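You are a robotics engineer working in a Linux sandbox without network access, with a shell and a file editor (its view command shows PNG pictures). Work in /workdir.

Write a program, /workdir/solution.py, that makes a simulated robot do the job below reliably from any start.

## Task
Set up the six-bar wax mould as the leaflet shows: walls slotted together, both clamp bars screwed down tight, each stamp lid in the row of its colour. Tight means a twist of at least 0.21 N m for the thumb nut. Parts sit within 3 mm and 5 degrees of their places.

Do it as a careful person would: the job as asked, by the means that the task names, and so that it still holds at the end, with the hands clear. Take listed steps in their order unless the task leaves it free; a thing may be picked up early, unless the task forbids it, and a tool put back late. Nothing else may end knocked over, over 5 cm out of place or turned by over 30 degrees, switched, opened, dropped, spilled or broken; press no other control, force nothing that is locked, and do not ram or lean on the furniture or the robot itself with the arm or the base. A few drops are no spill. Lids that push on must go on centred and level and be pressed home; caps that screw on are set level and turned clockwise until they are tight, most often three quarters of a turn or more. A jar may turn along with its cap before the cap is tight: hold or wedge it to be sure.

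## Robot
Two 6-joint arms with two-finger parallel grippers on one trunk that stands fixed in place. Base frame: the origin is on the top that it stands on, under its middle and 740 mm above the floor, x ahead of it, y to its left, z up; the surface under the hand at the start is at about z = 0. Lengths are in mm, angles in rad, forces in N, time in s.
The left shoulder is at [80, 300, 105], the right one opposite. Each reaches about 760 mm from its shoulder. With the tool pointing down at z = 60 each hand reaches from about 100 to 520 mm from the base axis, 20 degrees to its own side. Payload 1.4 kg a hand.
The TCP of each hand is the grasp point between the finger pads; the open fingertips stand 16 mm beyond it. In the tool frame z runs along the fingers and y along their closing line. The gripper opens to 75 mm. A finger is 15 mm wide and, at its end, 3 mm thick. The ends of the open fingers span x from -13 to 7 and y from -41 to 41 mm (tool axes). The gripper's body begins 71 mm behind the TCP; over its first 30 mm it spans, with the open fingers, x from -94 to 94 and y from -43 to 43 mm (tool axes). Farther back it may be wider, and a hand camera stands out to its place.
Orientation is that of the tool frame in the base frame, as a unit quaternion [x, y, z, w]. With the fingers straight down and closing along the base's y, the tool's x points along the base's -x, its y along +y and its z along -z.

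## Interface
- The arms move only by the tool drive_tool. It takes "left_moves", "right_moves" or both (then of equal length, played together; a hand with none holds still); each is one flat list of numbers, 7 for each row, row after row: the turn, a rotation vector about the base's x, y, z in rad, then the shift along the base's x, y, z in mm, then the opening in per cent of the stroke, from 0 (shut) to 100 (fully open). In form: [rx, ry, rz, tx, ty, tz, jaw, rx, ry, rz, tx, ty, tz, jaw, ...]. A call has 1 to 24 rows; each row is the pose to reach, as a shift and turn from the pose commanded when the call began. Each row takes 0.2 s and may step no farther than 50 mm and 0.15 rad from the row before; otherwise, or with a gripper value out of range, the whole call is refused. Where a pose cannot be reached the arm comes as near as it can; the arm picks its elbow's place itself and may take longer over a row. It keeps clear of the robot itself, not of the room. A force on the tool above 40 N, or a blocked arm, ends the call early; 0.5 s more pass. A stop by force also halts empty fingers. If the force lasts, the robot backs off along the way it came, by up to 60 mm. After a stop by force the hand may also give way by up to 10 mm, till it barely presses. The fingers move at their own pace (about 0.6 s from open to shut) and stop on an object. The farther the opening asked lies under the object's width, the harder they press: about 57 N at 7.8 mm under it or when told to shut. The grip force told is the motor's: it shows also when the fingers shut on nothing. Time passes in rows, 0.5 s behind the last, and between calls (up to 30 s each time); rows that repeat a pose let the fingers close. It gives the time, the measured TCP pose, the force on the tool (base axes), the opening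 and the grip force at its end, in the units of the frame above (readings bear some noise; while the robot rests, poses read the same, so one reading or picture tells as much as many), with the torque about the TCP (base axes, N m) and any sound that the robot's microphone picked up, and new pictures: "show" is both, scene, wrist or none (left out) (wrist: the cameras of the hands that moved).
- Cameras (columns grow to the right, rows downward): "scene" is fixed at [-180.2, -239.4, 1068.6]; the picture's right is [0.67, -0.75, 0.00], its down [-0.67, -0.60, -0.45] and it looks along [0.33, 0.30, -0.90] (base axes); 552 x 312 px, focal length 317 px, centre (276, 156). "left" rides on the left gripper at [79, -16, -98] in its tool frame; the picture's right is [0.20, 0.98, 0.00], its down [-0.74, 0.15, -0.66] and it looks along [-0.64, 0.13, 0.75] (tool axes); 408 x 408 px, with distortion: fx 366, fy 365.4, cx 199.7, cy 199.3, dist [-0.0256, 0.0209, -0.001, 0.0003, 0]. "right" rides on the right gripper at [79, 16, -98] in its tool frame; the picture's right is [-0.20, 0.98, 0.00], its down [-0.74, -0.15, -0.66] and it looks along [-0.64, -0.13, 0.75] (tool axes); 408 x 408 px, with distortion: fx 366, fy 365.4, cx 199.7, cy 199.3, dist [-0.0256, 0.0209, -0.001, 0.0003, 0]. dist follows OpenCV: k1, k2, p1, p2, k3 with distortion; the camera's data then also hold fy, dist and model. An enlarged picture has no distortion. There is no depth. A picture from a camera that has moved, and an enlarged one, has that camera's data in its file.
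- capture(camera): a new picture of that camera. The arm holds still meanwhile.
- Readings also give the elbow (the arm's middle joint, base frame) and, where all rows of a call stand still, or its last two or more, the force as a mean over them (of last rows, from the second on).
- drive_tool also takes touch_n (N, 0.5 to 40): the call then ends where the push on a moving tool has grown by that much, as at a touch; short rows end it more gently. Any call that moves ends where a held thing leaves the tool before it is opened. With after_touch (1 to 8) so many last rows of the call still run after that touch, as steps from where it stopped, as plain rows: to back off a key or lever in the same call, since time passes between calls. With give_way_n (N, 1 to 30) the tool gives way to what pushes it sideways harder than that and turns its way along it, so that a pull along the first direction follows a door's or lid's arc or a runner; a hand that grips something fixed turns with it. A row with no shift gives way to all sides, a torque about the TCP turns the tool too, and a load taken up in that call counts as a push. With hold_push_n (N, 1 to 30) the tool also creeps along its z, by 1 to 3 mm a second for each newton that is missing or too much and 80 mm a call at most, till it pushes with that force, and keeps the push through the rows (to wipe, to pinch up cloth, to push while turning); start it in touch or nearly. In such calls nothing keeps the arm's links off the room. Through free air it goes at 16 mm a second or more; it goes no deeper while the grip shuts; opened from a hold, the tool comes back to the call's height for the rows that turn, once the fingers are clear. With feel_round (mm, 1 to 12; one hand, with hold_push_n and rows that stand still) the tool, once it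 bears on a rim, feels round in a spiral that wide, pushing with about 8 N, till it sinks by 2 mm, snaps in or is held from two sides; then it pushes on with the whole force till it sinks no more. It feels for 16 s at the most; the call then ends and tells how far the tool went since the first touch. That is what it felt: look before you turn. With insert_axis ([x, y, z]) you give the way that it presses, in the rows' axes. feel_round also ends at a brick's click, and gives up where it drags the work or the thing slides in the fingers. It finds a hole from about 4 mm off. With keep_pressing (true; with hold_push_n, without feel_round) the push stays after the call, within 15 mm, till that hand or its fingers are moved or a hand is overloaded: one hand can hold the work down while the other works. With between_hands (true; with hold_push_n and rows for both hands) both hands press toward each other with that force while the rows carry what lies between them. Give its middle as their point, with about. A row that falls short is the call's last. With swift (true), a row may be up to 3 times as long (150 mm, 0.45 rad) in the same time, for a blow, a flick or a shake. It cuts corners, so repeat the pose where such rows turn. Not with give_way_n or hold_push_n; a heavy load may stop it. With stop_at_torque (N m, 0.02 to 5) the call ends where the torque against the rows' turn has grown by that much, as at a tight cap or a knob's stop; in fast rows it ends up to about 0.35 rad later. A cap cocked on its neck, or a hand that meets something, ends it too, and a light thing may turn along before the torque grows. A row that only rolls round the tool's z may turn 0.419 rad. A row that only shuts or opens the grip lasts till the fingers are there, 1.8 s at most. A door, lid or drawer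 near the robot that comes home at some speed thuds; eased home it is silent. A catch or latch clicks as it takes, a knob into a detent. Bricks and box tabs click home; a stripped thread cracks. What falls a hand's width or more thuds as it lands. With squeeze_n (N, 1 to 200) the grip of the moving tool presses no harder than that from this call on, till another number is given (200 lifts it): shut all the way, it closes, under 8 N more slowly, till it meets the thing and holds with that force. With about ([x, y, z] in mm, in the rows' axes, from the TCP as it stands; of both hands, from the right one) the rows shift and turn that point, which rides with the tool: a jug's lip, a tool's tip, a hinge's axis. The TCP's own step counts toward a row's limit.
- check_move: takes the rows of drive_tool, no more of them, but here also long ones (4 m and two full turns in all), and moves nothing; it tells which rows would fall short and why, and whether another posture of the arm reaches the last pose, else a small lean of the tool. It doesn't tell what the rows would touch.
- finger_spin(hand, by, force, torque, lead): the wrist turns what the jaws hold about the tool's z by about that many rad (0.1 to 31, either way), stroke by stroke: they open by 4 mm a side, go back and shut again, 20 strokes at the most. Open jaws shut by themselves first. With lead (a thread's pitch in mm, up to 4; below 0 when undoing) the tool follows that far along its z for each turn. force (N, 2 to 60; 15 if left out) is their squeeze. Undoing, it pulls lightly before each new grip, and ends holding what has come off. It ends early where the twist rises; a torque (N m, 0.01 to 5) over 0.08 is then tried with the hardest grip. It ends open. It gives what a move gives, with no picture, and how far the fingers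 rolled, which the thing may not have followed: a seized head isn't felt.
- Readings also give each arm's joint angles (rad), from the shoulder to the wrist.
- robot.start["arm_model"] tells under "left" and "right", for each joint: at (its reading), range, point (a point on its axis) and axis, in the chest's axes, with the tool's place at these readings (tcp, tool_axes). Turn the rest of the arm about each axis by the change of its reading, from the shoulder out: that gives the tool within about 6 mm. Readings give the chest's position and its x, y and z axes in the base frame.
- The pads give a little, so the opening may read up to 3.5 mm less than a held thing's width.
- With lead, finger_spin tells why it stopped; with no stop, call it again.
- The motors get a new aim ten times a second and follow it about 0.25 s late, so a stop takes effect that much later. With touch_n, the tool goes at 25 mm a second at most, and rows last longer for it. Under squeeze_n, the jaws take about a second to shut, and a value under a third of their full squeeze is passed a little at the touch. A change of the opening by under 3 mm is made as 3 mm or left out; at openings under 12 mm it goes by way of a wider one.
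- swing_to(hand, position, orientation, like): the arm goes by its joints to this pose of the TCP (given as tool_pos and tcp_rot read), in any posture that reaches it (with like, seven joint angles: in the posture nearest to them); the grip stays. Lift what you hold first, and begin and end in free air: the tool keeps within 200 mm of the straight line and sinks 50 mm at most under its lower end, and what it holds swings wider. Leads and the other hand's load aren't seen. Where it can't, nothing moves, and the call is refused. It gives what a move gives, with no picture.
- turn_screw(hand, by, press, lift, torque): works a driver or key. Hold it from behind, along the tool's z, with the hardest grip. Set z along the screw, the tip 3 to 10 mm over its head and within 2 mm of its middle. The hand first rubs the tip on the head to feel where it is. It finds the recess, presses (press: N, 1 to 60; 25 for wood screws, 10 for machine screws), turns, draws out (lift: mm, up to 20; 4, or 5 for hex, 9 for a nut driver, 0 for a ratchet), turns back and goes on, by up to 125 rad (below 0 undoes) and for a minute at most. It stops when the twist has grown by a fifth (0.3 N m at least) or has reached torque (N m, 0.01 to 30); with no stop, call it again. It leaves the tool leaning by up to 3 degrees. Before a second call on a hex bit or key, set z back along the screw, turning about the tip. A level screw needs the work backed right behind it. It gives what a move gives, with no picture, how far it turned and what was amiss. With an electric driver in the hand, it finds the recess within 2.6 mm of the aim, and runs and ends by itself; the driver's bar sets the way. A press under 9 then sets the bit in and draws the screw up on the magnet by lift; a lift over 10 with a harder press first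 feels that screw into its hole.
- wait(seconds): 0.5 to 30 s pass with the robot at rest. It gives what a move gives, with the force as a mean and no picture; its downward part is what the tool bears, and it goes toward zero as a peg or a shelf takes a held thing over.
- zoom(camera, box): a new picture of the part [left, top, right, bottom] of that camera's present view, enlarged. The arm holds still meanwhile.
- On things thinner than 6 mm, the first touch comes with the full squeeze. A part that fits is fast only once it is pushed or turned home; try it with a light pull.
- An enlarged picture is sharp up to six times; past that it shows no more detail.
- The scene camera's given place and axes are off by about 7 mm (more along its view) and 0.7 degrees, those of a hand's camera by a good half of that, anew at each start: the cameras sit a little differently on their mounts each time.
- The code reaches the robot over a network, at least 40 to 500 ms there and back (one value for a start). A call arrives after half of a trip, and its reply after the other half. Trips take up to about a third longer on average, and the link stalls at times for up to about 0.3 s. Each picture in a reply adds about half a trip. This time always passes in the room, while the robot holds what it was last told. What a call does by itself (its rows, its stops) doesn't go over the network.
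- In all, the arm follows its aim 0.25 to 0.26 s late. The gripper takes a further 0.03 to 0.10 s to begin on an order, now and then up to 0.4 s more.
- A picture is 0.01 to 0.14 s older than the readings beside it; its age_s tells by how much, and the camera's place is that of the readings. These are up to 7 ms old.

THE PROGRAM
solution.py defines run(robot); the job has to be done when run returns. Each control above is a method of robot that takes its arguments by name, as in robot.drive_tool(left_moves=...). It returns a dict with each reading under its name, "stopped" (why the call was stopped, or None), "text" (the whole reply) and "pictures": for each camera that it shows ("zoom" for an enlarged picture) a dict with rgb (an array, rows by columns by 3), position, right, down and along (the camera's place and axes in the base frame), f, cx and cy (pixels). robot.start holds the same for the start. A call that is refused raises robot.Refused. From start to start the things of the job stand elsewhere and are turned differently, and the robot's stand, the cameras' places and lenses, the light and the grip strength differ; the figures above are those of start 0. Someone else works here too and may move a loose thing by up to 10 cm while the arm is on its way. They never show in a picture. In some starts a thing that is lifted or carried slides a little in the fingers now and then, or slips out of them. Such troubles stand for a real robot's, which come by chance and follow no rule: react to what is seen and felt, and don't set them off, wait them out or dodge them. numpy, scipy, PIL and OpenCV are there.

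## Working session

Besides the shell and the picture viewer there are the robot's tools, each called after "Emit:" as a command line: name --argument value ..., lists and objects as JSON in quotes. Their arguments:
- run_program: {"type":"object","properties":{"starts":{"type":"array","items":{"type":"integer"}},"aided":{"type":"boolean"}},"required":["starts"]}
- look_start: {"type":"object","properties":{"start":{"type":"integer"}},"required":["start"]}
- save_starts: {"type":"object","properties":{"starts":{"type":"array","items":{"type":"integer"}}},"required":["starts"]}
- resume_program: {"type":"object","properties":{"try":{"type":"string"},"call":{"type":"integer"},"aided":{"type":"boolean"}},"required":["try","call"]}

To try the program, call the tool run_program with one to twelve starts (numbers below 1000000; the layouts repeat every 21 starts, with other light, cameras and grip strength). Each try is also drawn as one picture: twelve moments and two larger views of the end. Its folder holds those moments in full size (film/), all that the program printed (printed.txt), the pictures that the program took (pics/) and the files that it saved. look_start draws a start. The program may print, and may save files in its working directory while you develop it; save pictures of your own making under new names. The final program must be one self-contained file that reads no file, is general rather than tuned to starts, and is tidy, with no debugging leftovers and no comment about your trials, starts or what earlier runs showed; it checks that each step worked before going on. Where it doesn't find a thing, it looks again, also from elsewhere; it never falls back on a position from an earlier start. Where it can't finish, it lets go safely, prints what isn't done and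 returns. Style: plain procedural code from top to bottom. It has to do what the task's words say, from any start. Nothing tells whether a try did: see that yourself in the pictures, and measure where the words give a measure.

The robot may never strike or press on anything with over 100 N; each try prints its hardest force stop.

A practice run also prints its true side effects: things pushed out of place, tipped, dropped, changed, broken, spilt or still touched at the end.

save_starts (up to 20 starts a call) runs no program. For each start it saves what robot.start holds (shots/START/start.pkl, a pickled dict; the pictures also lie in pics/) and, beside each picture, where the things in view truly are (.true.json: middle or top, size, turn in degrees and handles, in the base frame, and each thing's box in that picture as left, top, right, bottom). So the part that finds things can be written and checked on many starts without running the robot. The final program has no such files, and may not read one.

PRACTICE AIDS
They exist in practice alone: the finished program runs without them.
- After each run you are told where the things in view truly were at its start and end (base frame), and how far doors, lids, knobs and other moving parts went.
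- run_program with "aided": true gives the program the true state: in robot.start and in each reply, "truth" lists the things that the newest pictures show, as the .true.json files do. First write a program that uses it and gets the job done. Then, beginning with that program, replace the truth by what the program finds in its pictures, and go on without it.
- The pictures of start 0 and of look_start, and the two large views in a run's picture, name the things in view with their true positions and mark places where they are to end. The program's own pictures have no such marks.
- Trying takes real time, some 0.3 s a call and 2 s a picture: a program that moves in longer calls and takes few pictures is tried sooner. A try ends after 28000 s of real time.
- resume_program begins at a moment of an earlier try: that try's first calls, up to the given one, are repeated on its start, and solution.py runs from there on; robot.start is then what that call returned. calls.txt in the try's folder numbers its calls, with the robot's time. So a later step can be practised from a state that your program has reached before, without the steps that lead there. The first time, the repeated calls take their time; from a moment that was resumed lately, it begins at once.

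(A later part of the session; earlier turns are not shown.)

```bash
cd /workdir; cat src/d_kin.py src/e_room.py src/f_move.py
```

```text
# ---------------------------------------------------------------- the arms' geometry

HANDS = ("left", "right")
SIDE = {"left": 1.0, "right": -1.0}
UPPER_ARM, FOREARM, CRANK, WRIST, OFFSET, HAND = 264.0, 252.24, 0.2402, 74.0, 44.0, 166.3
LOWEST = np.array([-2.5, -1.45, 0.10, -1.46, -1.45, -1.98])
HIGHEST = np.array([2.5, 2.0, 2.95, 1.46, 1.45, 1.98])
TUCKED = np.array([0.0, -0.1, 1.5, 1.3, 0.0, 0.0])
DOWN = np.diag([-1.0, 1.0, -1.0, 1.0])


def foot(hand):
    return np.array([60.0, 300.0 * SIDE[hand], 105.0])


def links(hand, q):
    """Shoulder, elbow and the two wrist points, and the tool's pose, at these joint angles."""
    out, across = np.array([np.cos(q[0]), np.sin(q[0]), 0]), np.array([-np.sin(q[0]), np.cos(q[0]), 0])
    slope, lean = np.pi / 2 + CRANK - q[1] - q[2], np.pi - q[1] - q[2] - q[3]
    shoulder = foot(hand) + 20 * out
    elbow = shoulder + UPPER_ARM * (np.sin(q[1]) * out + np.cos(q[1]) * UP)
    wrist = elbow + FOREARM * (np.cos(slope) * out + np.sin(slope) * UP)
    down, ahead = np.sin(lean) * out - np.cos(lean) * UP, np.cos(lean) * out + np.sin(lean) * UP
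    knuckle = wrist + WRIST * down
    z = np.cos(q[4]) * down + np.sin(q[4]) * across
    aside = np.cos(q[4]) * across - np.sin(q[4]) * down
    x = -np.cos(q[5]) * ahead - np.sin(q[5]) * aside
    T = np.eye(4)
    T[:3] = np.array([x, np.cos(q[5]) * aside - np.sin(q[5]) * ahead, z, knuckle + OFFSET * x + HAND * z]).T
    return np.array([shoulder, elbow, wrist, knuckle]), T


def tool_at(hand, q):
    return links(hand, q)[1]


def joints_for(hand, T):
    """The joint angles for a tool pose, and the length by which the arm could stretch farther."""
    x, z = T[:3, 0], T[:3, 2]
    knuckle = T[:3, 3] - OFFSET * x - HAND * z - foot(hand)
    swing = np.arctan2(knuckle[1], knuckle[0])
    out, across = np.array([np.cos(swing), np.sin(swing), 0]), np.array([-np.sin(swing), np.cos(swing), 0])
    lean, side = np.arctan2(z @ out, -z[2]), np.arcsin(np.clip(z @ across, -1, 1))
    far, high = knuckle @ out - WRIST * np.sin(lean) - 20, knuckle[2] + WRIST * np.cos(lean)
    span = np.hypot(far, high)
    rise = np.arctan2(high, far) + np.arccos(np.clip((UPPER_ARM ** 2 + span ** 2 - FOREARM ** 2) / (2 * UPPER_ARM * span), -1, 1))
    slope = np.arctan2(high - UPPER_ARM * np.sin(rise), far - UPPER_ARM * np.cos(rise))
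    down, ahead = np.sin(lean) * out - np.cos(lean) * UP, np.cos(lean) * out + np.sin(lean) * UP
    roll = np.arctan2(-x @ (np.cos(side) * across - np.sin(side) * down), -x @ ahead)
    q = np.array([swing, np.pi / 2 - rise, CRANK + rise - slope, np.pi / 2 - CRANK + slope - lean, side, roll])
    return q, UPPER_ARM + FOREARM - span


def joints_read(hand, angles):
    s = SIDE[hand]
    return np.array([-s * angles[0], angles[1], angles[3], angles[4], s * (angles[5] - np.pi / 2), s * angles[6]])


def attitude(heading, tilt=0.0, bank=0.0):
    """The tool pointing down, with its fingers leaning by tilt toward the heading and by bank across it."""
    return pose(turn=(0, 0, heading)) @ pose(turn=(bank, 0, 0)) @ pose(turn=(0, -tilt, 0)) @ DOWN


def jacobian(hand, q):
    T = tool_at(hand, q)
    return np.column_stack([gap(T, tool_at(hand, q + step)) / 1e-5 for step in np.eye(6) * 1e-5])


# ---------------------------------------------------------------- shapes, for keeping clear

FINGER_Z = np.array([-58.0, -30.0, -12.4, 16.0])
FINGER_FAR, FINGER_NEAR = np.array([-67.0, -44.0, -29.5, -7.0]), np.array([11.0, 8.0, 7.2, 6.3])
FINGER_BACK = np.array([28.0, 14.0, 7.3, 2.9])


def finger_outline():
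    """What the hand's camera shows of the fully open fingers."""
    line = np.array([(-50.4, 39.4, -38), (-7.3, 37.5, 14.6), (5.7, 37.5, 15.9), (6.35, 40.3, 15.9),
                     (7.15, 44.8, -12.35), (7.9, 51.4, -30)])
    return join([edge(a * flip, b * flip, -UP, -UP) for flip in ([1, 1, 1], [1, -1, 1]) for a, b in zip(line, line[1:])])


def finger_points(opening, heights, grown=0.0, apart=100.0):
    points = []
    for z in heights:
        far, near, back = (np.interp(z, FINGER_Z, side) for side in (FINGER_FAR, FINGER_NEAR, FINGER_BACK))
        for x in np.linspace(far - grown, near + grown, 2 + int((near - far) / apart)):
            points += [(x, opening / 2 - grown, z), (x, opening / 2 + back + grown, z)]
    return np.array(points)


@cache
def hand_screen(opening):
    """What the hand hides from its own camera."""
    pieces = [solid(finger_points(opening, heights, 1.2) * [1, side, 1])
              for side in (1, -1) for heights in ((17.2, -12.4), (-12, -30), (-29.6, -58))]
    return join(pieces + [block((-94, 14), (-60, 60), (-110, -57))])


@cache
def hand_points(opening):
    carriage = corners_of((-84, -45, 10), (opening / 2, opening / 2 + 26), (-57, -76))
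    finger = np.vstack([finger_points(opening, (16, 10, 4, -3, -12, -21, -30, -44), apart=7), carriage])
    body = corners_of((-94, -60, -25, 8), (-46, 0, 46), (-71, -100))
    camera = [(x, y, z) for x, z in ((92, -85), (105, -102), (82, -122), (45, -115)) for y in (-30, 0, 30)]
    return np.vstack([finger, finger * [1, -1, 1], body, camera])


def box(T, xs, ys, zs):
    low, high = np.array([xs, ys, zs], float).T
    return T @ pose((low + high) / 2), (high - low) / 2


def rod(start, end, radius):
    way = np.subtract(end, start)
    turn = Rotation.align_vectors([way], [UP])[0].as_rotvec()
    return box(pose(start, turn), (-radius, radius), (-radius, radius), (-radius / 2, np.linalg.norm(way) + radius / 2))


BOXES = {
    "plate": [((-109.5, 109.5), (-164.7, 164.7), (0, PLATE_TOP))] + [((x - 4, x + 4), (-4, 4), (0, STUD_TOP)) for x in STUDS],
    "rack": [((-186, 138), (188, 446), (0, 9))],
    "leaflet": [((0, 130), (-208, 208), (0, 306))],
    "room": [((400, 900), (-2000, 2000), (0, 2000)), ((-2000, 2000), (740, 1200), (0, 2000))],
    "long wall": [((-151, 151), (-4, 4), (0, 34))],
    "short wall": [((-89, 89), (-4, 4), (0, 22)), ((-67.4, 67.4), (-4, 4), (0, 28))],
    "bar": [((-147, 147), (-10, 10), (0, 12))],
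    "nut": [((-12, 12), (-12, 12), (0, 17))],
    "lid": [((-43.5, 43.5), (-30, 30), (0, 10)), ((-9, 9), (-9, 9), (0, 32))],
    "flat long wall": [((-151, 151), (-17, 17), (0, 8))],
    "flat short wall": [((-89, 89), (-14, 14), (0, 8))],
    "upturned nut": [((-12, 12), (-12, 12), (0, 11)), ((-7, 7), (-7, 7), (0, 17))],
    "rolled nut": [((-5.4, 5.4), (-12, 12), (0, 27)), ((-11.6, 0), (-7, 7), (6, 21))],
}
BENCH = box(np.eye(4), (-2000, 2000), (-2000, 2000), (-500, 0))
TRUNK = [box(np.eye(4), (-48, 42), (-45, 45), (0, 85)), rod((0, 0, 85), (-158, 0, 548), 28)]
TRUNK += [box(pose(foot(hand)), (-42, 42), (-side, side), (-105, top))
          for hand in HANDS for side, top in ((44, 55), (65, -55), (85, -75), (102, -95))]


@cache
def part_points(kind):
    sides = [[np.linspace(a, b, 2 + int((b - a) / 25)) for a, b in size] for size in BOXES[kind]]
    return np.vstack([corners_of(*side) for side in sides])


def distances(points, boxes):
    """From each point to the nearest box; below zero inside."""
    frames, halves = np.array([T for T, _ in boxes]), np.array([half for _, half in boxes])
    beyond = np.abs((points - frames[:, None, :3, 3]) @ frames[:, :3, :3]) - halves[:, None]
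    return (np.linalg.norm(np.maximum(beyond, 0), axis=2) + np.minimum(beyond.max(2), 0)).min(0)


def body_of(arm, q):
    """Where the arm's joints and its tool truly are at the joint readings q."""
    bends, tool = links(arm["hand"], q + arm["error"][:6])
    return carry(arm["base"], bends), arm["base"] @ tool @ arm["tip"]


def other_arm(job, arm):
    return job["arms"][1 - HANDS.index(arm["hand"])]


def parked(arm):
    return TUCKED + [1.1 * SIDE[arm["hand"]], 0, 0, 0, 0, 0]


def boxes_of(things):
    return [box(thing["T"], *size) for thing in things for size in BOXES[thing["kind"]]]


def arm_boxes(arm, q):
    """The arm's three links and its hand."""
    bends, tool = body_of(arm, q)
    return [rod(a, b, 45) for a, b in zip(bends, bends[1:])] + [box(tool, (-94, 105), (-70, 70), (-170, 16))]


def robot_boxes(job, arm):
    """The trunk and the other arm, which is parked unless it holds something."""
    other = other_arm(job, arm)
    return TRUNK + arm_boxes(other, parked(other) if other["held"] is None else other["q"])


def clutter(job, arm, leave_out=None):
    things = [thing for thing in job["things"] if thing is not leave_out and thing is not arm["held"]]
    return [BENCH] + boxes_of(things + job["fixtures"])


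def obstacles(job, arm):
    return clutter(job, arm) + robot_boxes(job, arm)


def gaps_at(arm, q, boxes, opening=75, load=None):
    """The gaps from the boxes to the hand with its load (tool frame) and to the arm, and from the hand to the upper arm."""
    bends, tool = body_of(arm, q)
    points = hand_points(round(opening))
    points = carry(tool, points if load is None else np.vstack([points, load]))
    spine = np.vstack([np.linspace(bends[1], bends[2], 7), np.linspace(bends[3], carry(tool, (-OFFSET, 0, -110)), 3)])
    upper = bends[1] - bends[0]
    along = np.clip((points - bends[0]) @ upper / UPPER_ARM ** 2, 0, 1)
    own = np.linalg.norm(points - bends[0] - np.outer(along, upper), axis=1).min() - 55
    gaps = distances(np.vstack([points, spine]), boxes)
    return np.array([gaps[:len(points)].min(), gaps[len(points):].min() - 45, own])


def room_at(arm, q, boxes, opening=75, load=None):
    return gaps_at(arm, q, boxes, opening, load).min()


# ---------------------------------------------------------------- moving an arm

STIFFNESS = np.array([65, 65, 70, 8, 8, 8]) * 1000.0


def new_arm(robot, hand):
    q = joints_read(hand, robot.start[hand + "_joint angles"])
    mount = inverse(tool_at(hand, q)) @ given_pose(robot.start["pictures"][hand])
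    arm = {"hand": hand, "q": q, "aim": q, "jaw": 75.0, "opening": 75.0, "held": None, "grip": None, "mount": mount,
           "failed": []}
    set_error(arm, np.zeros(18))
    return arm


def set_error(arm, error):
    """How the arm differs from its readings: at its six joints, at its foot and at its tool."""
    arm["error"] = error
    arm["base"] = pose(foot(arm["hand"])) @ pose(error[6:9], error[9:12]) @ pose(-foot(arm["hand"]))
    arm["tip"] = pose(error[12:15], error[15:18])


def tool_of(arm, q=None):
    """Where the tool truly is at the joint readings q, or now."""
    return body_of(arm, arm["q"] if q is None else q)[1]


def solve(arm, T):
    """The joint readings that put the tool at T, and their margin to the arm's limits in about mm."""
    q, spare = joints_for(arm["hand"], inverse(arm["base"]) @ T @ inverse(arm["tip"]))
    q = q - arm["error"][:6]
    stretch = UPPER_ARM + FOREARM - 2 * np.sqrt(UPPER_ARM * FOREARM) * np.cos((q[2] - CRANK) / 2)
    return q, min(min(spare, stretch) - 8, 300 * np.minimum(q - LOWEST, HIGHEST - q).min())


def play_of(arm, q):
    """How far the command must lead each joint before friction lets it move."""
    reach = np.linalg.norm((links(arm["hand"], q)[0][3] - foot(arm["hand"]))[:2])
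    return np.array([4.0, 0.036 * reach, 7.0, 4.5, 5.8, 6.0]) / 1000


def note(job, reply):
    for arm in job["arms"]:
        arm["q"] = joints_read(arm["hand"], reply[arm["hand"] + "_joint angles"])
        arm["opening"] = reply[arm["hand"] + "_opening"]
    return reply


def stride(arm, a, b):
    """The size of the step between two sets of joint angles, in mm; a turn counts at the rate that rows allow."""
    step = gap(tool_at(arm["hand"], a), tool_at(arm["hand"], b))
    return max(np.linalg.norm(step[:3]), 330 * np.linalg.norm(step[3:]))


def rows_for(arm, aims):
    start = tool_at(arm["hand"], arm["aim"])
    steps = [gap(start, tool_at(arm["hand"], aim)) for aim in aims]
    return {arm["hand"] + "_moves": [float(number) for step in steps for number in (*step[3:], *step[:3], arm["jaw"] / 0.75)]}


def send(job, arm, aims):
    """Sends joint aims as rows. False if they were stopped or fell short."""
    aims = [q for a, b in zip([arm["aim"], *aims], aims) for q in np.linspace(a, b, 2 + int(stride(arm, a, b) / 46))[1:]]
    for first in range(0, len(aims), 24):
        rows = aims[first:first + 24]
        reply = note(job, job["robot"].drive_tool(**rows_for(arm, rows), show="none"))
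        if reply["stopped"] or any("out of reach" in key for key in reply):
            note_("SHORT", reply["stopped"], [(k, v) for k, v in reply.items() if "out of reach" in k], rows[-1], arm["q"])
            arm["aim"] = arm["q"]
            return False
        arm["aim"] = rows[-1]
    return True


def verdict(job, arm, tool):
    """What the robot says of taking the tool straight to this pose, with the fingers as they are."""
    return job["robot"].check_move(**rows_for(arm, [solve(arm, tool)[0]]))["text"]


def paced(arm, path, pace):
    """Rows along a path of joint angles, at most `pace` mm apart and slower toward its ends."""
    fine = np.vstack([np.linspace(a, b, 2 + int(np.abs(b - a).max() / 0.1))[:-1] for a, b in zip(path, path[1:])] + [path[-1]])
    along = np.cumsum([0] + [stride(arm, a, b) + 1e-6 for a, b in zip(fine, fine[1:])])
    share = np.linspace(0, 1, 2 + int(1.3 * along[-1] / pace))[1:]
    share -= 0.3 * np.sin(2 * np.pi * share) / (2 * np.pi)
    return np.column_stack([np.interp(share * along[-1], along, column) for column in fine.T])


def led(arm, path, lead):
    """Aims for these joint angles, each joint led by its play in the way that it turns."""
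    last, aims = arm["q"], []
    for q in path:
        play = play_of(arm, q)
        lead = np.clip(lead + 6 * (q - last), -play, play)
        aims.append(q + lead)
        last = q
    return np.array(aims)


def follow(job, arm, path, pace):
    """Moves through free air along joint angles. False if it didn't get through."""
    aims = led(arm, paced(arm, [arm["q"]] + list(path), pace), arm["aim"] - arm["q"])
    through = send(job, arm, [*aims, aims[-1]])
    if through:
        arm["aim"] = arm["q"] + aims[-1] - path[-1]
    return through


def bear(job, arm, steps, at=(0, 0, 0)):
    """Takes the held part through (pose, force) steps; the soft joints are bent so that its point `at` bears that force."""
    path, bends = [], []
    for T, force in steps:
        tool = T @ inverse(arm["grip"])
        path.append(solve(arm, tool)[0])
        wrench = np.concatenate([force, np.cross(carry(T, at) - tool[:3, 3], force)])
        bends.append(wrench @ jacobian(arm["hand"], path[-1]) / STIFFNESS)
    return send(job, arm, led(arm, path, arm["aim"] - arm["q"]) + bends)


def between(steps, counts):
    """Even rows from one (pose, force) step to the next."""
    return [(nudge(A, gap(A, B) * share), np.add(f, np.subtract(g, f) * share))
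            for (A, f), (B, g), count in zip(steps, steps[1:], counts) for share in np.arange(1, count + 1) / count]


def relax(job, arm):
    send(job, arm, [arm["q"]] * 2)


def glide(job, arm, T, pace=15):
    """Moves the tool in a straight line."""
    start = tool_of(arm)
    step = gap(start, T)
    return follow(job, arm, [solve(arm, nudge(start, step * share))[0] for share in (0.25, 0.5, 0.75, 1)], pace)


def trim(job, arm, T, allowed):
    """One small step toward T, by those joints that gain more than their stick and slip loses."""
    effect = jacobian(arm["hand"], arm["q"]) / np.asarray(allowed)[:, None]
    miss = gap(tool_of(arm), T) / allowed
    jolt = (effect ** 2).sum(0) * np.array([2.3, 3.8, 4.0, 3.0, 2.3, 2.7]) ** 2 / 1e6
    options = []
    for used in np.array(list(product((0.0, 1.0), repeat=6))[1:]):
        step = np.linalg.lstsq(effect * used, miss, rcond=None)[0] * used
        options.append((((effect @ step - miss) ** 2).sum() + jolt @ used, step))
    step = min(options, key=lambda option: option[0])[1]
    play = play_of(arm, arm["q"])
    lead = np.where(step != 0, np.sign(step) * play, np.clip(arm["aim"] - arm["q"], -play / 2, play / 2))
    before = arm["q"]
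    send(job, arm, [before + step + lead] * 2)
    arm["aim"] = np.where(np.abs(arm["q"] - before) > 0.003, arm["q"] + lead, arm["aim"])


def settle(job, arm, T, allowed, tries=5):
    """Trims till the tool is at T within what is allowed (three shifts, three turns)."""
    for _ in range(tries):
        miss = gap(tool_of(arm), T)
        if (np.abs(miss) < allowed).all():
            return True
        if np.linalg.norm(miss[:3]) > 12 or np.linalg.norm(miss[3:]) > 3 * DEG:
            glide(job, arm, T)
        else:
            trim(job, arm, T, allowed)
    return bool((np.abs(gap(tool_of(arm), T)) < allowed).all())


def within(side, height, tilt, yaw):
    return np.array([side, side, height, tilt * DEG, tilt * DEG, yaw * DEG])


def set_jaw(job, arm, opening):
    if arm["jaw"] != opening:
        arm["jaw"] = opening
        send(job, arm, [arm["aim"]] * 2)


def holds(arm, kind):
    return abs(arm["opening"] - WIDTHS[kind] + 0.8) < 3.3


def dropped(arm):
    return arm["held"] is not None and not holds(arm, arm["held"]["kind"])


def load_of(arm):
    return None if arm["held"] is None else carry(arm["grip"], part_points(arm["held"]["kind"]))


def detours(start, goal):
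    """Ways by the joints: the straight one, those that draw the arm in, then those by other postures."""
    for draws in sorted(product((0, 0.3, 0.6, 1), repeat=2), key=sum):
        yield [q + draw * (TUCKED - q) * [0, 1, 1, 1, 0.5, 0] for q, draw in zip((start, goal), draws)] + [goal]
    random = np.random.default_rng(0)
    for _ in range(60):
        posture = random.uniform((0, -0.5, 1.2, 0.4, -0.6, -1.9), (0, 0.4, 2.2, 1.4, 0.6, 1.9))
        posture[2] -= posture[1]
        yield [q + random.uniform(0.3, 1) * (posture - q) * [0, 1, 1, 1, 1, 1] for q in (start, goal)] + [goal]


def free_paths(job, arm, start, goal):
    """The ways between two postures that touch nothing: those with ample room, then the best of the others."""
    boxes, load, narrow = obstacles(job, arm), load_of(arm), []
    for path in detours(start, goal):
        rooms = np.array([room_at(arm, q, boxes, arm["opening"], load) for q in (start, *paced(arm, [start] + path, 35))])
        index = np.arange(len(rooms))
        wanted = np.minimum(np.minimum(rooms[0] - 3 + 4 * index, rooms[-1] - 3 + 4 * index[::-1]), 30)
        if (rooms >= wanted).all():
            yield path
        elif (rooms >= min(rooms[0] - 3, rooms[-1] - 3, 6)).all():
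            narrow.append(((wanted - rooms).max(), path))
    yield from (path for _, path in sorted(narrow, key=lambda option: option[0]))


def swing(job, arm, goal):
    """Goes to the joint angles `goal`; where a way proves barred, it turns back. False if there is none, or on a drop."""
    start, pace = arm["q"], 40 if arm["held"] is None else 28
    for path in islice(free_paths(job, arm, start, goal), 4):
        follow(job, arm, path, pace)
        if dropped(arm) or np.abs(arm["q"] - goal).max() < 0.1:
            return not dropped(arm)
        stations = np.vstack([start, paced(arm, [start] + path, 35)])
        follow(job, arm, stations[np.argmin(np.abs(stations - arm["q"]).sum(1))::-1], pace)
    note_("NOPATH", arm["hand"], arm["q"], goal)
    return False


def park(job, arm):
    if arm["held"] is None and np.abs(arm["q"] - parked(arm)).max() > 0.1:
        swing(job, arm, parked(arm))


def travel(job, arm, goal):
    park(job, other_arm(job, arm))
    return swing(job, arm, goal)
```

```bash
cd /workdir; cat src/g_sight.py src/h_spot.py src/i_survey.py
```

```text
# ---------------------------------------------------------------- looking, and learning the arms' errors

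FINGERS = finger_outline()


def arm_scatter():
    """The covariance of an arm's errors. The readings put the fingertips right where the hand is straight ahead."""
    sigmas = np.diag([0.4 * DEG] * 3 + [2.4 * DEG] * 3 + [1.5, 1.5, 4] + [0.4 * DEG] * 3 + [1, 1.5, 2.5] + [0.6 * DEG] * 3)
    sigmas[6:9, 3:6] = -jacobian("left", np.array([0, 0.44, 1.35, 1.35, 0, 0]))[:3, 3:] @ sigmas[3:6, 3:6]
    return sigmas @ sigmas.T


ERROR_SCATTER = block_diag(np.diag([20, 20, 2 * DEG]) ** 2, arm_scatter(), arm_scatter())


def hang(view):
    """Puts the view's camera and hand where the arm's errors, as now known, say that they were."""
    view["tool"] = tool_of(view["arm"], view["q"])
    view["T"] = view["tool"] @ view["arm"]["mount"]
    view["blind"] = [(hand_screen(view["opening"]), view["tool"])]
    return view


def look(job, arm):
    note(job, job["robot"].wait(seconds=0.5))
    view = make_view(job["robot"].capture(camera=arm["hand"])["pictures"][arm["hand"]], None)
    view.update(arm=arm, q=arm["q"], opening=round(arm["opening"]))
    return hang(view)


def find_mount(job, arm):
    """Places the camera on the hand by where it shows the open fingers."""
    picture = job["robot"].capture(camera=arm["hand"])["pictures"][arm["hand"]]
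    found = fit([make_view(picture, arm["mount"])], FINGERS, np.eye(4), doubt(np.eye(4), arm["mount"], [4] * 3, [0.25] * 3))
    if found["met"] > 0.88:
        arm["mount"] = inverse(found["T"]) @ arm["mount"]
    return found["met"] > 0.88


def believe(job, errors, scatter):
    """Takes these as the plate's place (x, y, yaw) and the two arms' errors, and their covariance."""
    job["errors"], job["scatter"] = errors, (scatter + scatter.T) / 2
    job["plate"] = flat(*errors[:2], 0, errors[2])
    for arm, error in zip(job["arms"], errors[3:].reshape(2, -1)):
        set_error(arm, error)


def plate_seen(view, errors):
    """Where the plate would seem to be in this view, if the errors were these."""
    arm = dict(view["arm"])
    set_error(arm, errors[3:].reshape(2, -1)[HANDS.index(arm["hand"])])
    return view["tool"] @ inverse(tool_of(arm, view["q"])) @ flat(errors[0], errors[1], 0, errors[2])


def sight_mould(job, view, others=()):
    """Fits the mould in the view and takes one Kalman step. Returns where the mould seems to be, or None."""
    errors, plate = job["errors"], job["plate"]
    scatter = job["scatter"] + ERROR_SCATTER / 100 ** 2
    effect = np.column_stack([gap(plate, plate_seen(view, errors + step)) / 1e-5 for step in np.eye(len(errors)) * 1e-5])
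    stray = doubt(plate, view["tool"], [1.0] * 3, [0.25] * 3)
    found = fit([view], job["mould"], plate, np.hstack([effect @ np.linalg.cholesky(scatter), stray]), others)
    if found["met"] < 0.7 or found["across"] < 0.45 or found["count"] < 100:
        return None
    gain = scatter @ effect.T @ np.linalg.inv(effect @ scatter @ effect.T + stray @ stray.T + 4 * found["cov"])
    believe(job, errors + gain @ gap(plate, found["T"]), scatter - gain @ effect @ scatter)
    seen = inverse(view["T"]) @ found["T"]
    return hang(view)["T"] @ seen


def viewpoints(job, arm, target, distances, across):
    """Free joint angles from which the camera shows the target: steep views, or slanting ones along the heading `across`."""
    slopes, bearings, options = (90, 75, 60, 45), np.arange(0, 360, 30) * DEG, []
    if across is not None:
        slopes, bearings = (42, 50, 58), across + np.array([0, -15, 15, -30, 30, 150, 165, 180, 195, 210]) * DEG
    for distance, slope, bearing, roll in product(distances, slopes, bearings, range(-120, 121, 30)):
        if slope < 90 or roll == 0:
            camera = pose(target) @ attitude(bearing, (90 - slope) * DEG) @ pose(turn=(0, 0, (90 + roll) * DEG))
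            camera = camera @ pose((0, 0, -distance), (-0.15, 0, 0))
            q, spare = solve(arm, camera @ inverse(arm["mount"]))
            if spare > 0 and q[0] * SIDE[arm["hand"]] > -1.6:
                cost = abs(slope - slopes[0]) / 25 + abs(distance - distances[0]) / 50 + 0.3 * np.abs(q - arm["q"]).sum()
                options.append((cost, q))
    boxes = obstacles(job, arm)
    for _, q in sorted(options, key=lambda option: option[0]):
        if room_at(arm, q, boxes) > 35:
            yield q


def view_of(job, arm, target, distances=(380, 330, 280, 470), across=None):
    """Goes to where the camera shows the target, and looks. None if there is no such place."""
    for q in islice(viewpoints(job, arm, target, distances, across), 3):
        if travel(job, arm, q):
            set_jaw(job, arm, 75)
            return look(job, arm)
    return None


# ---------------------------------------------------------------- finding things by colour and outline

TABLE_HUE = np.array([-0.08, -0.29])
HUES = [("table", *TABLE_HUE), ("grey", 0.12, -0.09), ("blue", -0.3, 0.39), ("blue", -0.08, 0.2), ("green", -0.43, -0.54),
        ("green", -0.29, -0.43), ("wood", 0.42, -0.58), ("red", 0.87, -0.49), ("red", 0.62, -0.35), ("orange", 0.78, -0.8),
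        ("orange", 0.8, -1.2), ("brass", 0.36, -1.0), ("brass", 0.12, -0.65)]
NAMES = np.array([name for name, _, _ in HUES] + ["dark", "light"])
LOOKS = {"plate": [("dark", "light")], "leaflet": [("light",)], "long wall": [("light",)], "short wall": [("red", "orange")],
         "bar": [("dark",)], "nut": [("brass", "wood", "light", "orange")], "lid": [("blue",), ("green",), ("orange", "red")]}
STOCK = {"long wall": 3, "short wall": 4, "bar": 2, "nut": 2, "lid": 6}
SKIRT = block((-200, 200), (-60, 60), (-5, 6.5))


def colours_of(view):
    """The index in NAMES of each pixel's colour, with the table's green as the measure of the light."""
    if "colours" not in view:
        level = np.log(cv2.GaussianBlur(view["rgb"].astype(np.float32), (0, 0), 1.0) + 3)
        hue = level[..., ::2] - level[..., 1:2]
        table = (np.linalg.norm(hue - TABLE_HUE, axis=2) < 0.12) & (level[..., 1] > 3.4)
        bright = np.log(90)
        if table.mean() > 0.03:
            hue, bright = hue + TABLE_HUE - np.median(hue[table], axis=0), np.median(level[table][:, 1])
        index = np.argmin([(hue[..., 0] - red) ** 2 + (hue[..., 1] - blue) ** 2 for _, red, blue in HUES], axis=0)
        view["colours"] = np.where(NAMES[index] == "grey", len(HUES) + (level[..., 1] > bright + 0.3), index).astype(np.uint8)
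    return view["colours"]


def frame_points(half_x, half_y, z):
    """Points round an oblong, with nearly as many at its ends as along its sides."""
    sides = corners_of(np.linspace(-half_x, half_x, 14), (-half_y, half_y), (z,))
    return np.vstack([sides, corners_of((-half_x, half_x), np.linspace(-half_y, half_y, 8)[1:-1], (z,))])


def pattern(half_x, half_y, z, margin):
    """Points just inside a part's top face, and points just outside it."""
    return frame_points(half_x - margin, max(half_y - margin, 1), z), frame_points(half_x + margin, half_y + margin, z)


def disc(inside, outside, z):
    return [np.pad(circle(radius, count=20), ((0, 0), (0, 1)), constant_values=z) for radius in (inside, outside)]


LEANING = pose(turn=(0, 30 * DEG, 0))
CARD = LEANING @ pose((0, 0, 151.5), (0, -np.pi / 2, 0))
PATTERNS = {"plate": pattern(109.5, 164.7, 16, 9), "long wall": pattern(151, 4, 34, 5), "short wall": pattern(89, 4, 25, 5),
            "bar": pattern(147, 10, 12, 5), "lid": pattern(43.5, 30, 10, 4),
            "nut": disc(10, 20, 15), "upturned nut": disc(10, 20, 10), "rolled nut": pattern(8, 13, 16, 5),
            "flat long wall": pattern(151, 17, 8, 5), "flat short wall": pattern(89, 14, 8, 6),
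            "leaflet": [carry(CARD, np.vstack(side)) for side in zip(*(pattern(151.5, 206, 0, margin) for margin in (2, 5, 10)))]}


def paint(field, view, corners):
    """Blanks the picture of a convex body."""
    if (carry(inverse(view["T"]), corners)[:, 2] > 10).all():
        pixels = np.clip(project(view, corners), -3000, 3000).astype(np.int32)
        cv2.fillConvexPoly(field, cv2.convexHull(pixels), 0)


def field_of(view, colours, known=()):
    """1 where the view shows these colours, -1 where others, 0 where the hand or a known thing is."""
    field = np.where(np.isin(NAMES, colours)[colours_of(view)], 1, -1).astype(np.float32)
    if "open" not in view:
        grid = np.stack(np.meshgrid(*(np.arange(1.5, size, 4) for size in view["size"])), -1)
        rays = np.concatenate([(grid - view["centre"]) / view["f"], np.ones_like(grid[..., :1])], -1)
        shut = hidden(view["T"][:3, 3], carry(view["T"], 400 * rays.reshape(-1, 3)), view["blind"]).reshape(grid.shape[:2])
        shut = cv2.resize(shut.astype(np.uint8), tuple(view["size"]), interpolation=cv2.INTER_NEAREST)
        view["open"] = 1 - cv2.dilate(shut, np.ones((5, 5)))
    for thing in known:
        for size in BOXES[thing["kind"]]:
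            paint(field, view, carry(thing["T"], corners_of(*(np.add(side, (-2, 2)) for side in size))))
    return field * view["open"]


def match(view, field, points, places):
    """For each place (x, y, z, yaw): the mean of the field inside the pattern less that outside, halved."""
    score = 0
    cos, sin = np.cos(places[:, 3:]), np.sin(places[:, 3:])
    for sign, (x, y, z) in zip((0.5, -0.5), (part.T for part in points)):
        world = np.stack([cos * x - sin * y, sin * x + cos * y, z + 0 * cos], -1) + places[:, None, :3]
        pixels = np.clip(project(view, world), -10, 5000).astype(np.float32)
        score = score + sign * cv2.remap(field, pixels, None, cv2.INTER_LINEAR).mean(1)
    return score


def turned(points, angles):
    x, y = points.T
    return np.column_stack([x * np.cos(angles) - y * np.sin(angles), x * np.sin(angles) + y * np.cos(angles)])


def climb(score_of, places, stride):
    """Improves the best of these places by ever smaller random steps. Returns one place and its score."""
    random = np.random.default_rng(1)
    for shrink in (1, 0.7, 0.5, 0.3, 0.2, 0.1):
        best = places[np.argsort(-score_of(places))[:40]]
        steps = random.standard_normal((600, 4)) * random.uniform(0, shrink, (600, 4)) * stride
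        starts = np.repeat(best, 15, axis=0)
        steps[:, :2] = turned(steps[:, :2], starts[:, 3])
        places = np.vstack([best, starts + steps])
    score = score_of(places)
    return places[np.argmax(score)], score.max()


def candidates(view, kind, colours, known, level=0.0, least=0.3):
    """Places where the colours of the view suit this kind of part, best first."""
    random, points = np.random.default_rng(0), PATTERNS[kind]
    field, size = field_of(view, colours, known), np.abs(points[0]).max(0)
    for _ in range(6):
        seeds = np.argwhere(cv2.erode(field, np.ones((3, 3))) > 0)[:, ::-1]
        if len(seeds) < 30:
            return
        spots = on_level(view, seeds[random.integers(len(seeds), size=5000)], size[2] + level)
        yaws = random.uniform(-1, 1, 5000) * (0.3 if kind == "plate" else np.pi / 2)
        inside = turned(random.uniform(-1, 1, (5000, 2)) * size[:2], yaws)
        places = np.column_stack([spots[:, :2] + inside, np.full(5000, level), yaws])
        place, score = climb(lambda tried: match(view, field, points, tried), places,
                             [size[0] / 2, size[1] / 3 + 3, 0, 8 / size[0]])
        if score < least:
            return
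        T = flat(*place)
        yield T, score
        paint(field, view, carry(T, np.vstack([points[1], points[1] * [1, 1, 0]])))


def fit_part(views, kind, guess, shift=4.0, turn=3.0, others=()):
    """Fits a part that stands on the table or in the rack."""
    turn *= {"nut": 0, "upturned nut": 0, "rolled nut": 4}.get(kind, 1)
    doubts = doubt(guess, guess, [shift, shift, min(shift, 2.5)], [0.35, 0.35, turn])
    found = fit(views, MODELS[kind], guess, doubts, [(SKIRT, guess)] * (kind in WALLS) + list(others))
    found["loose"] = np.sqrt(np.linalg.eigvalsh(found["cov"][:2, :2]).max())
    return found


# ---------------------------------------------------------------- taking stock of the bench

SURE = {"long wall": (0.8, 0.3), "short wall": (0.8, 0.45), "bar": (0.85, 0.5), "nut": (0.72, 0.72), "lid": (0.8, 0.5)}
SURE |= {"flat long wall": (0.8, 0.5), "flat short wall": (0.8, 0.5), "upturned nut": (0.72, 0.72), "rolled nut": (0.7, 0.6)}
RACK_FLOOR, RACK_TOP = 4.0, 11.0


def furnish(job, leaflets):
    poses = [(kind, job["plate"]) for kind in ("plate", "rack", "room")] + [("leaflet", T @ LEANING) for T in leaflets]
    job["fixtures"] = [{"kind": kind, "T": T} for kind, T in poses]


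def fixtures(job, *kinds):
    return [fixture for fixture in job["fixtures"] if fixture["kind"] in kinds]


def fence(job):
    """Stands in for the leaflet till that is found."""
    return [flat(job["plate"][0, 3] + 130, y) for y in (-400, 0, 400)]


def suppose(job, plate):
    """Starts afresh from this place of the plate."""
    believe(job, np.pad([*plate[:2, 3], yaw_of(plate)], (0, len(ERROR_SCATTER) - 3)), ERROR_SCATTER)
    furnish(job, fence(job))


def learn_arm(job, arm):
    """Looks at the plate from three sides. Returns the views that showed it."""
    views = (view_of(job, arm, carry(job["plate"], (x, y, 0))) for x, y in ((0, 0), (-30, 50), (20, -80)))
    return [view for view in views if view is not None and sight_mould(job, view) is not None]


def find_plate(job):
    """Looks over the bench till a view shows the plate. Returns close views of it."""
    for x, y in ((350, 130), (350, -100), (350, 330), (250, 0), (450, 100), (350, -330)):
        arm = job["arms"][0 if y >= 0 else 1]
        suppose(job, flat(300, 0))
        view = view_of(job, arm, (x, y, 0), (520, 450, 380))
        for guess, _ in [] if view is None else list(candidates(view, "plate", LOOKS["plate"][0], []))[:2]:
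            suppose(job, guess)
            views = [] if sight_mould(job, hang(view)) is None else learn_arm(job, arm)
            if len(views) >= 2:
                return views + learn_arm(job, other_arm(job, arm))
    return []


def shown(view, cells, margin):
    """Which cells of the bench the view shows well, with this much around them."""
    screens = [(block(*np.outer(half, (-1, 1))), T) for T, half in TRUNK]
    ray = view["T"][:3, 3] - cells
    seen = (np.linalg.norm(ray, axis=1) < 620) & (ray[:, 2] > 0.6 * np.linalg.norm(ray, axis=1))
    for step in oblong(margin, margin):
        seen &= in_sight(view, cells + [*step, 0], screens)
    return seen


def tour(job, views=(), near=None, margin=25):
    """Yields new views till these and `views` have shown all of the bench within reach; `near` comes first."""
    cells = carry(job["plate"], corners_of(np.arange(-470, 340, 40), np.arange(-680, 681, 40), (10,)))
    free = distances(cells, TRUNK + boxes_of(fixtures(job, "plate"))) > margin
    cells = cells[free & (np.min([np.linalg.norm(cells - foot(hand), axis=1) for hand in HANDS], axis=0) < 740)]
    for view in views:
        cells = cells[~shown(view, cells, margin)]
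    target = np.array([300.0, -1.0, 0.0]) if near is None else near
    while len(cells):
        apart = np.linalg.norm(cells[:, None] - cells, axis=2)
        worth = (apart < 130).sum(1) - np.linalg.norm(cells - (target if near is None else near), axis=1) / 12
        worth += 100 * ((cells[:, 1] >= 0) == (target[1] >= 0)) * (near is None)
        index = np.argmax(worth)
        target = cells[index]
        view = view_of(job, job["arms"][0 if target[1] >= 0 else 1], target)
        done = apart[index] < 60
        if view is not None:
            sight_mould(job, view)
            done |= shown(view, cells, margin)
            yield view
        cells = cells[~done]


def lacking(job):
    """The kinds and colours of which not all parts have a known place."""
    have = [(part_of(thing["kind"]), thing["colours"]) for thing in job["things"]]
    return [(kind, colours) for kind, count in STOCK.items() for colours in LOOKS[kind]
            if have.count((kind, colours)) < count // len(LOOKS[kind])]


def suits(view, thing, T, known=()):
    """How well the view's colours suit the thing at T."""
    field = field_of(view, thing["colours"], known)
    return match(view, field, PATTERNS[thing["kind"]], np.array([[*T[:3, 3], yaw_of(T)]]))[0]


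def level_of(job, kind, T):
    """The height of what a part at T stands on: the bench, the rack or the floor of a slot in it."""
    if distances(T[None, :3, 3] * [1, 1, 0], boxes_of(fixtures(job, "rack")))[0] > 0:
        return 0.0
    return RACK_FLOOR if kind in WALLS else RACK_TOP


def sightings(job, view, kind, colours):
    """The parts of this kind that the view shows for sure, each with a measure of how well."""
    known, (least_met, least_suit) = job["things"] + fixtures(job, "plate", "leaflet"), SURE[kind]
    height = RACK_FLOOR / 2 if kind in WALLS else RACK_TOP / 2 if part_of(kind) in WALLS else 0.0
    for guess, _ in candidates(view, kind, colours, known, height, 0.85 * least_suit):
        for yaw in range(0, SYMMETRY[kind], 180):
            found = fit_part([view], kind, guess @ flat(0, 0, 0, yaw * DEG))
            level = level_of(job, kind, found["T"])
            thing = {"kind": kind, "colours": colours, "T": levelled(found["T"], level), "level": level, "set": False}
            suit = suits(view, thing, found["T"], known)
            note_sighting(kind, found, suit)
            if suit > least_suit and found["met"] > least_met - min(suit - least_suit, 0.18):
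                yield found["met"] + suit - found["loose"] / 4, thing


def ends_agree(job, views, thing):
    """By how much all views suit a long wall better where it was seen than one notch farther along."""
    places = np.array([[*carry(thing["T"], (x, 0, 0)), yaw_of(thing["T"])] for x in (0, -90, 90)])
    fields = (field_of(view, thing["colours"], fixtures(job, "plate", "leaflet")) for view in views)
    suit = sum(np.maximum(match(view, field, PATTERNS[thing["kind"]], places), 0) for view, field in zip(views, fields))
    return suit[0] - suit[1:].max()


def take_stock(job, views, fallen=False):
    """Adds the lacking parts that the views show to the known ones. Returns these."""
    wanted = [(kind, colours) for part, colours in lacking(job) for kind in SURE
              if kind == part or (fallen and part_of(kind) == part)]
    seen = [sighting for view in views for sought in wanted for sighting in sightings(job, hang(view), *sought)]
    ends = [ends_agree(job, views, thing) if part_of(thing["kind"]) == "long wall" else 0.5 for _, thing in seen]
    seen = [(merit + min(end, 0.5), thing) for (merit, thing), end in zip(seen, ends) if end > 0.03]
    count = len(job["things"])
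    for _, thing in sorted(seen, key=lambda sighting: -sighting[0]):
        core = carry(thing["T"], part_points(thing["kind"]) * [0.8, 0.2, 0.5])
        if (part_of(thing["kind"]), thing["colours"]) in lacking(job):
            if distances(core, boxes_of(job["things"] + fixtures(job, "plate"))).min() > 6:
                job["things"].append(thing)
    return job["things"][count:]


def which_way_up(job, arm, nut):
    """Looks closely from the side whether a nut that lies level has its collar down or up."""
    way = nut["T"][:3, 3] - foot(arm["hand"])
    view = view_of(job, arm, nut["T"][:3, 3], (170, 210, 260), np.arctan2(way[1], way[0]))
    if view is not None:
        fits = {kind: fit_part([view], kind, nut["T"], 5) for kind in ("nut", "upturned nut")}
        note_("way up", [(kind, round(found["met"], 2)) for kind, found in fits.items()])
        nut["kind"] = max(fits, key=lambda kind: fits[kind]["met"])


def search(job, near=None):
    """Looks over the bench, or only round the spot `near`, till no part is lacking."""
    views = tour(job, near=near, margin=40)
    if near is not None:
        arms = sorted(job["arms"], key=lambda arm: np.linalg.norm(tool_of(arm)[:3, 3] - near))
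        views = islice(chain(filter(None, (view_of(job, arm, near, (330, 380, 280, 450)) for arm in arms)), views), 6)
    for view in views if lacking(job) else ():
        for thing in take_stock(job, [view], fallen=True):
            if SYMMETRY[thing["kind"]] < 180:
                which_way_up(job, view["arm"], thing)
            note_("found", thing["kind"], thing["T"][:3, 3], yaw_of(thing["T"]) / DEG)
        if not lacking(job):
            break


def find_leaflet(job, views):
    fields = [field_of(hang(view), LOOKS["leaflet"][0], fixtures(job, "plate")) for view in views]
    places = np.random.default_rng(0).uniform([110, -300, 0, -0.2], [300, 300, 0, 0.2], (1500, 4)) + [*job["plate"][:3, 3], 0]
    place, score = climb(lambda tried: sum(match(view, field, PATTERNS["leaflet"], tried) for view, field in zip(views, fields)),
                         places, [15, 40, 0, 0.05])
    if score > 0.4:
        furnish(job, [flat(*place)])


def read_labels(job, views):
    """The colours of the lids that the labels ask for, row by row."""
    votes = np.zeros((len(ROWS), len(LOOKS["lid"])))
    for view, (row, y), (column, colours) in product(views, enumerate(ROWS), enumerate(LOOKS["lid"])):
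        points = carry(job["plate"], frame_points(5, 30, PLATE_TOP) + [LABEL_X, y, 0])
        pixels = np.rint(project(view, points[in_sight(view, points, [])])).astype(int)
        votes[row, column] += np.isin(NAMES[colours_of(view)[pixels[:, 1], pixels[:, 0]]], colours).sum()
    return [LOOKS["lid"][column] for column in linear_sum_assignment(-votes)[1]]


def survey(job):
    """Finds the plate, the leaflet and the parts. False without the plate."""
    for arm in job["arms"]:
        if not find_mount(job, arm):
            park(job, arm)
            find_mount(job, arm)
    views = find_plate(job)
    if not views:
        return False
    views += list(tour(job, views))
    furnish(job, fence(job))
    find_leaflet(job, views)
    take_stock(job, views)
    job["rows"] = read_labels(job, views)
    note_views(job, views)
    search(job)
    return True
```

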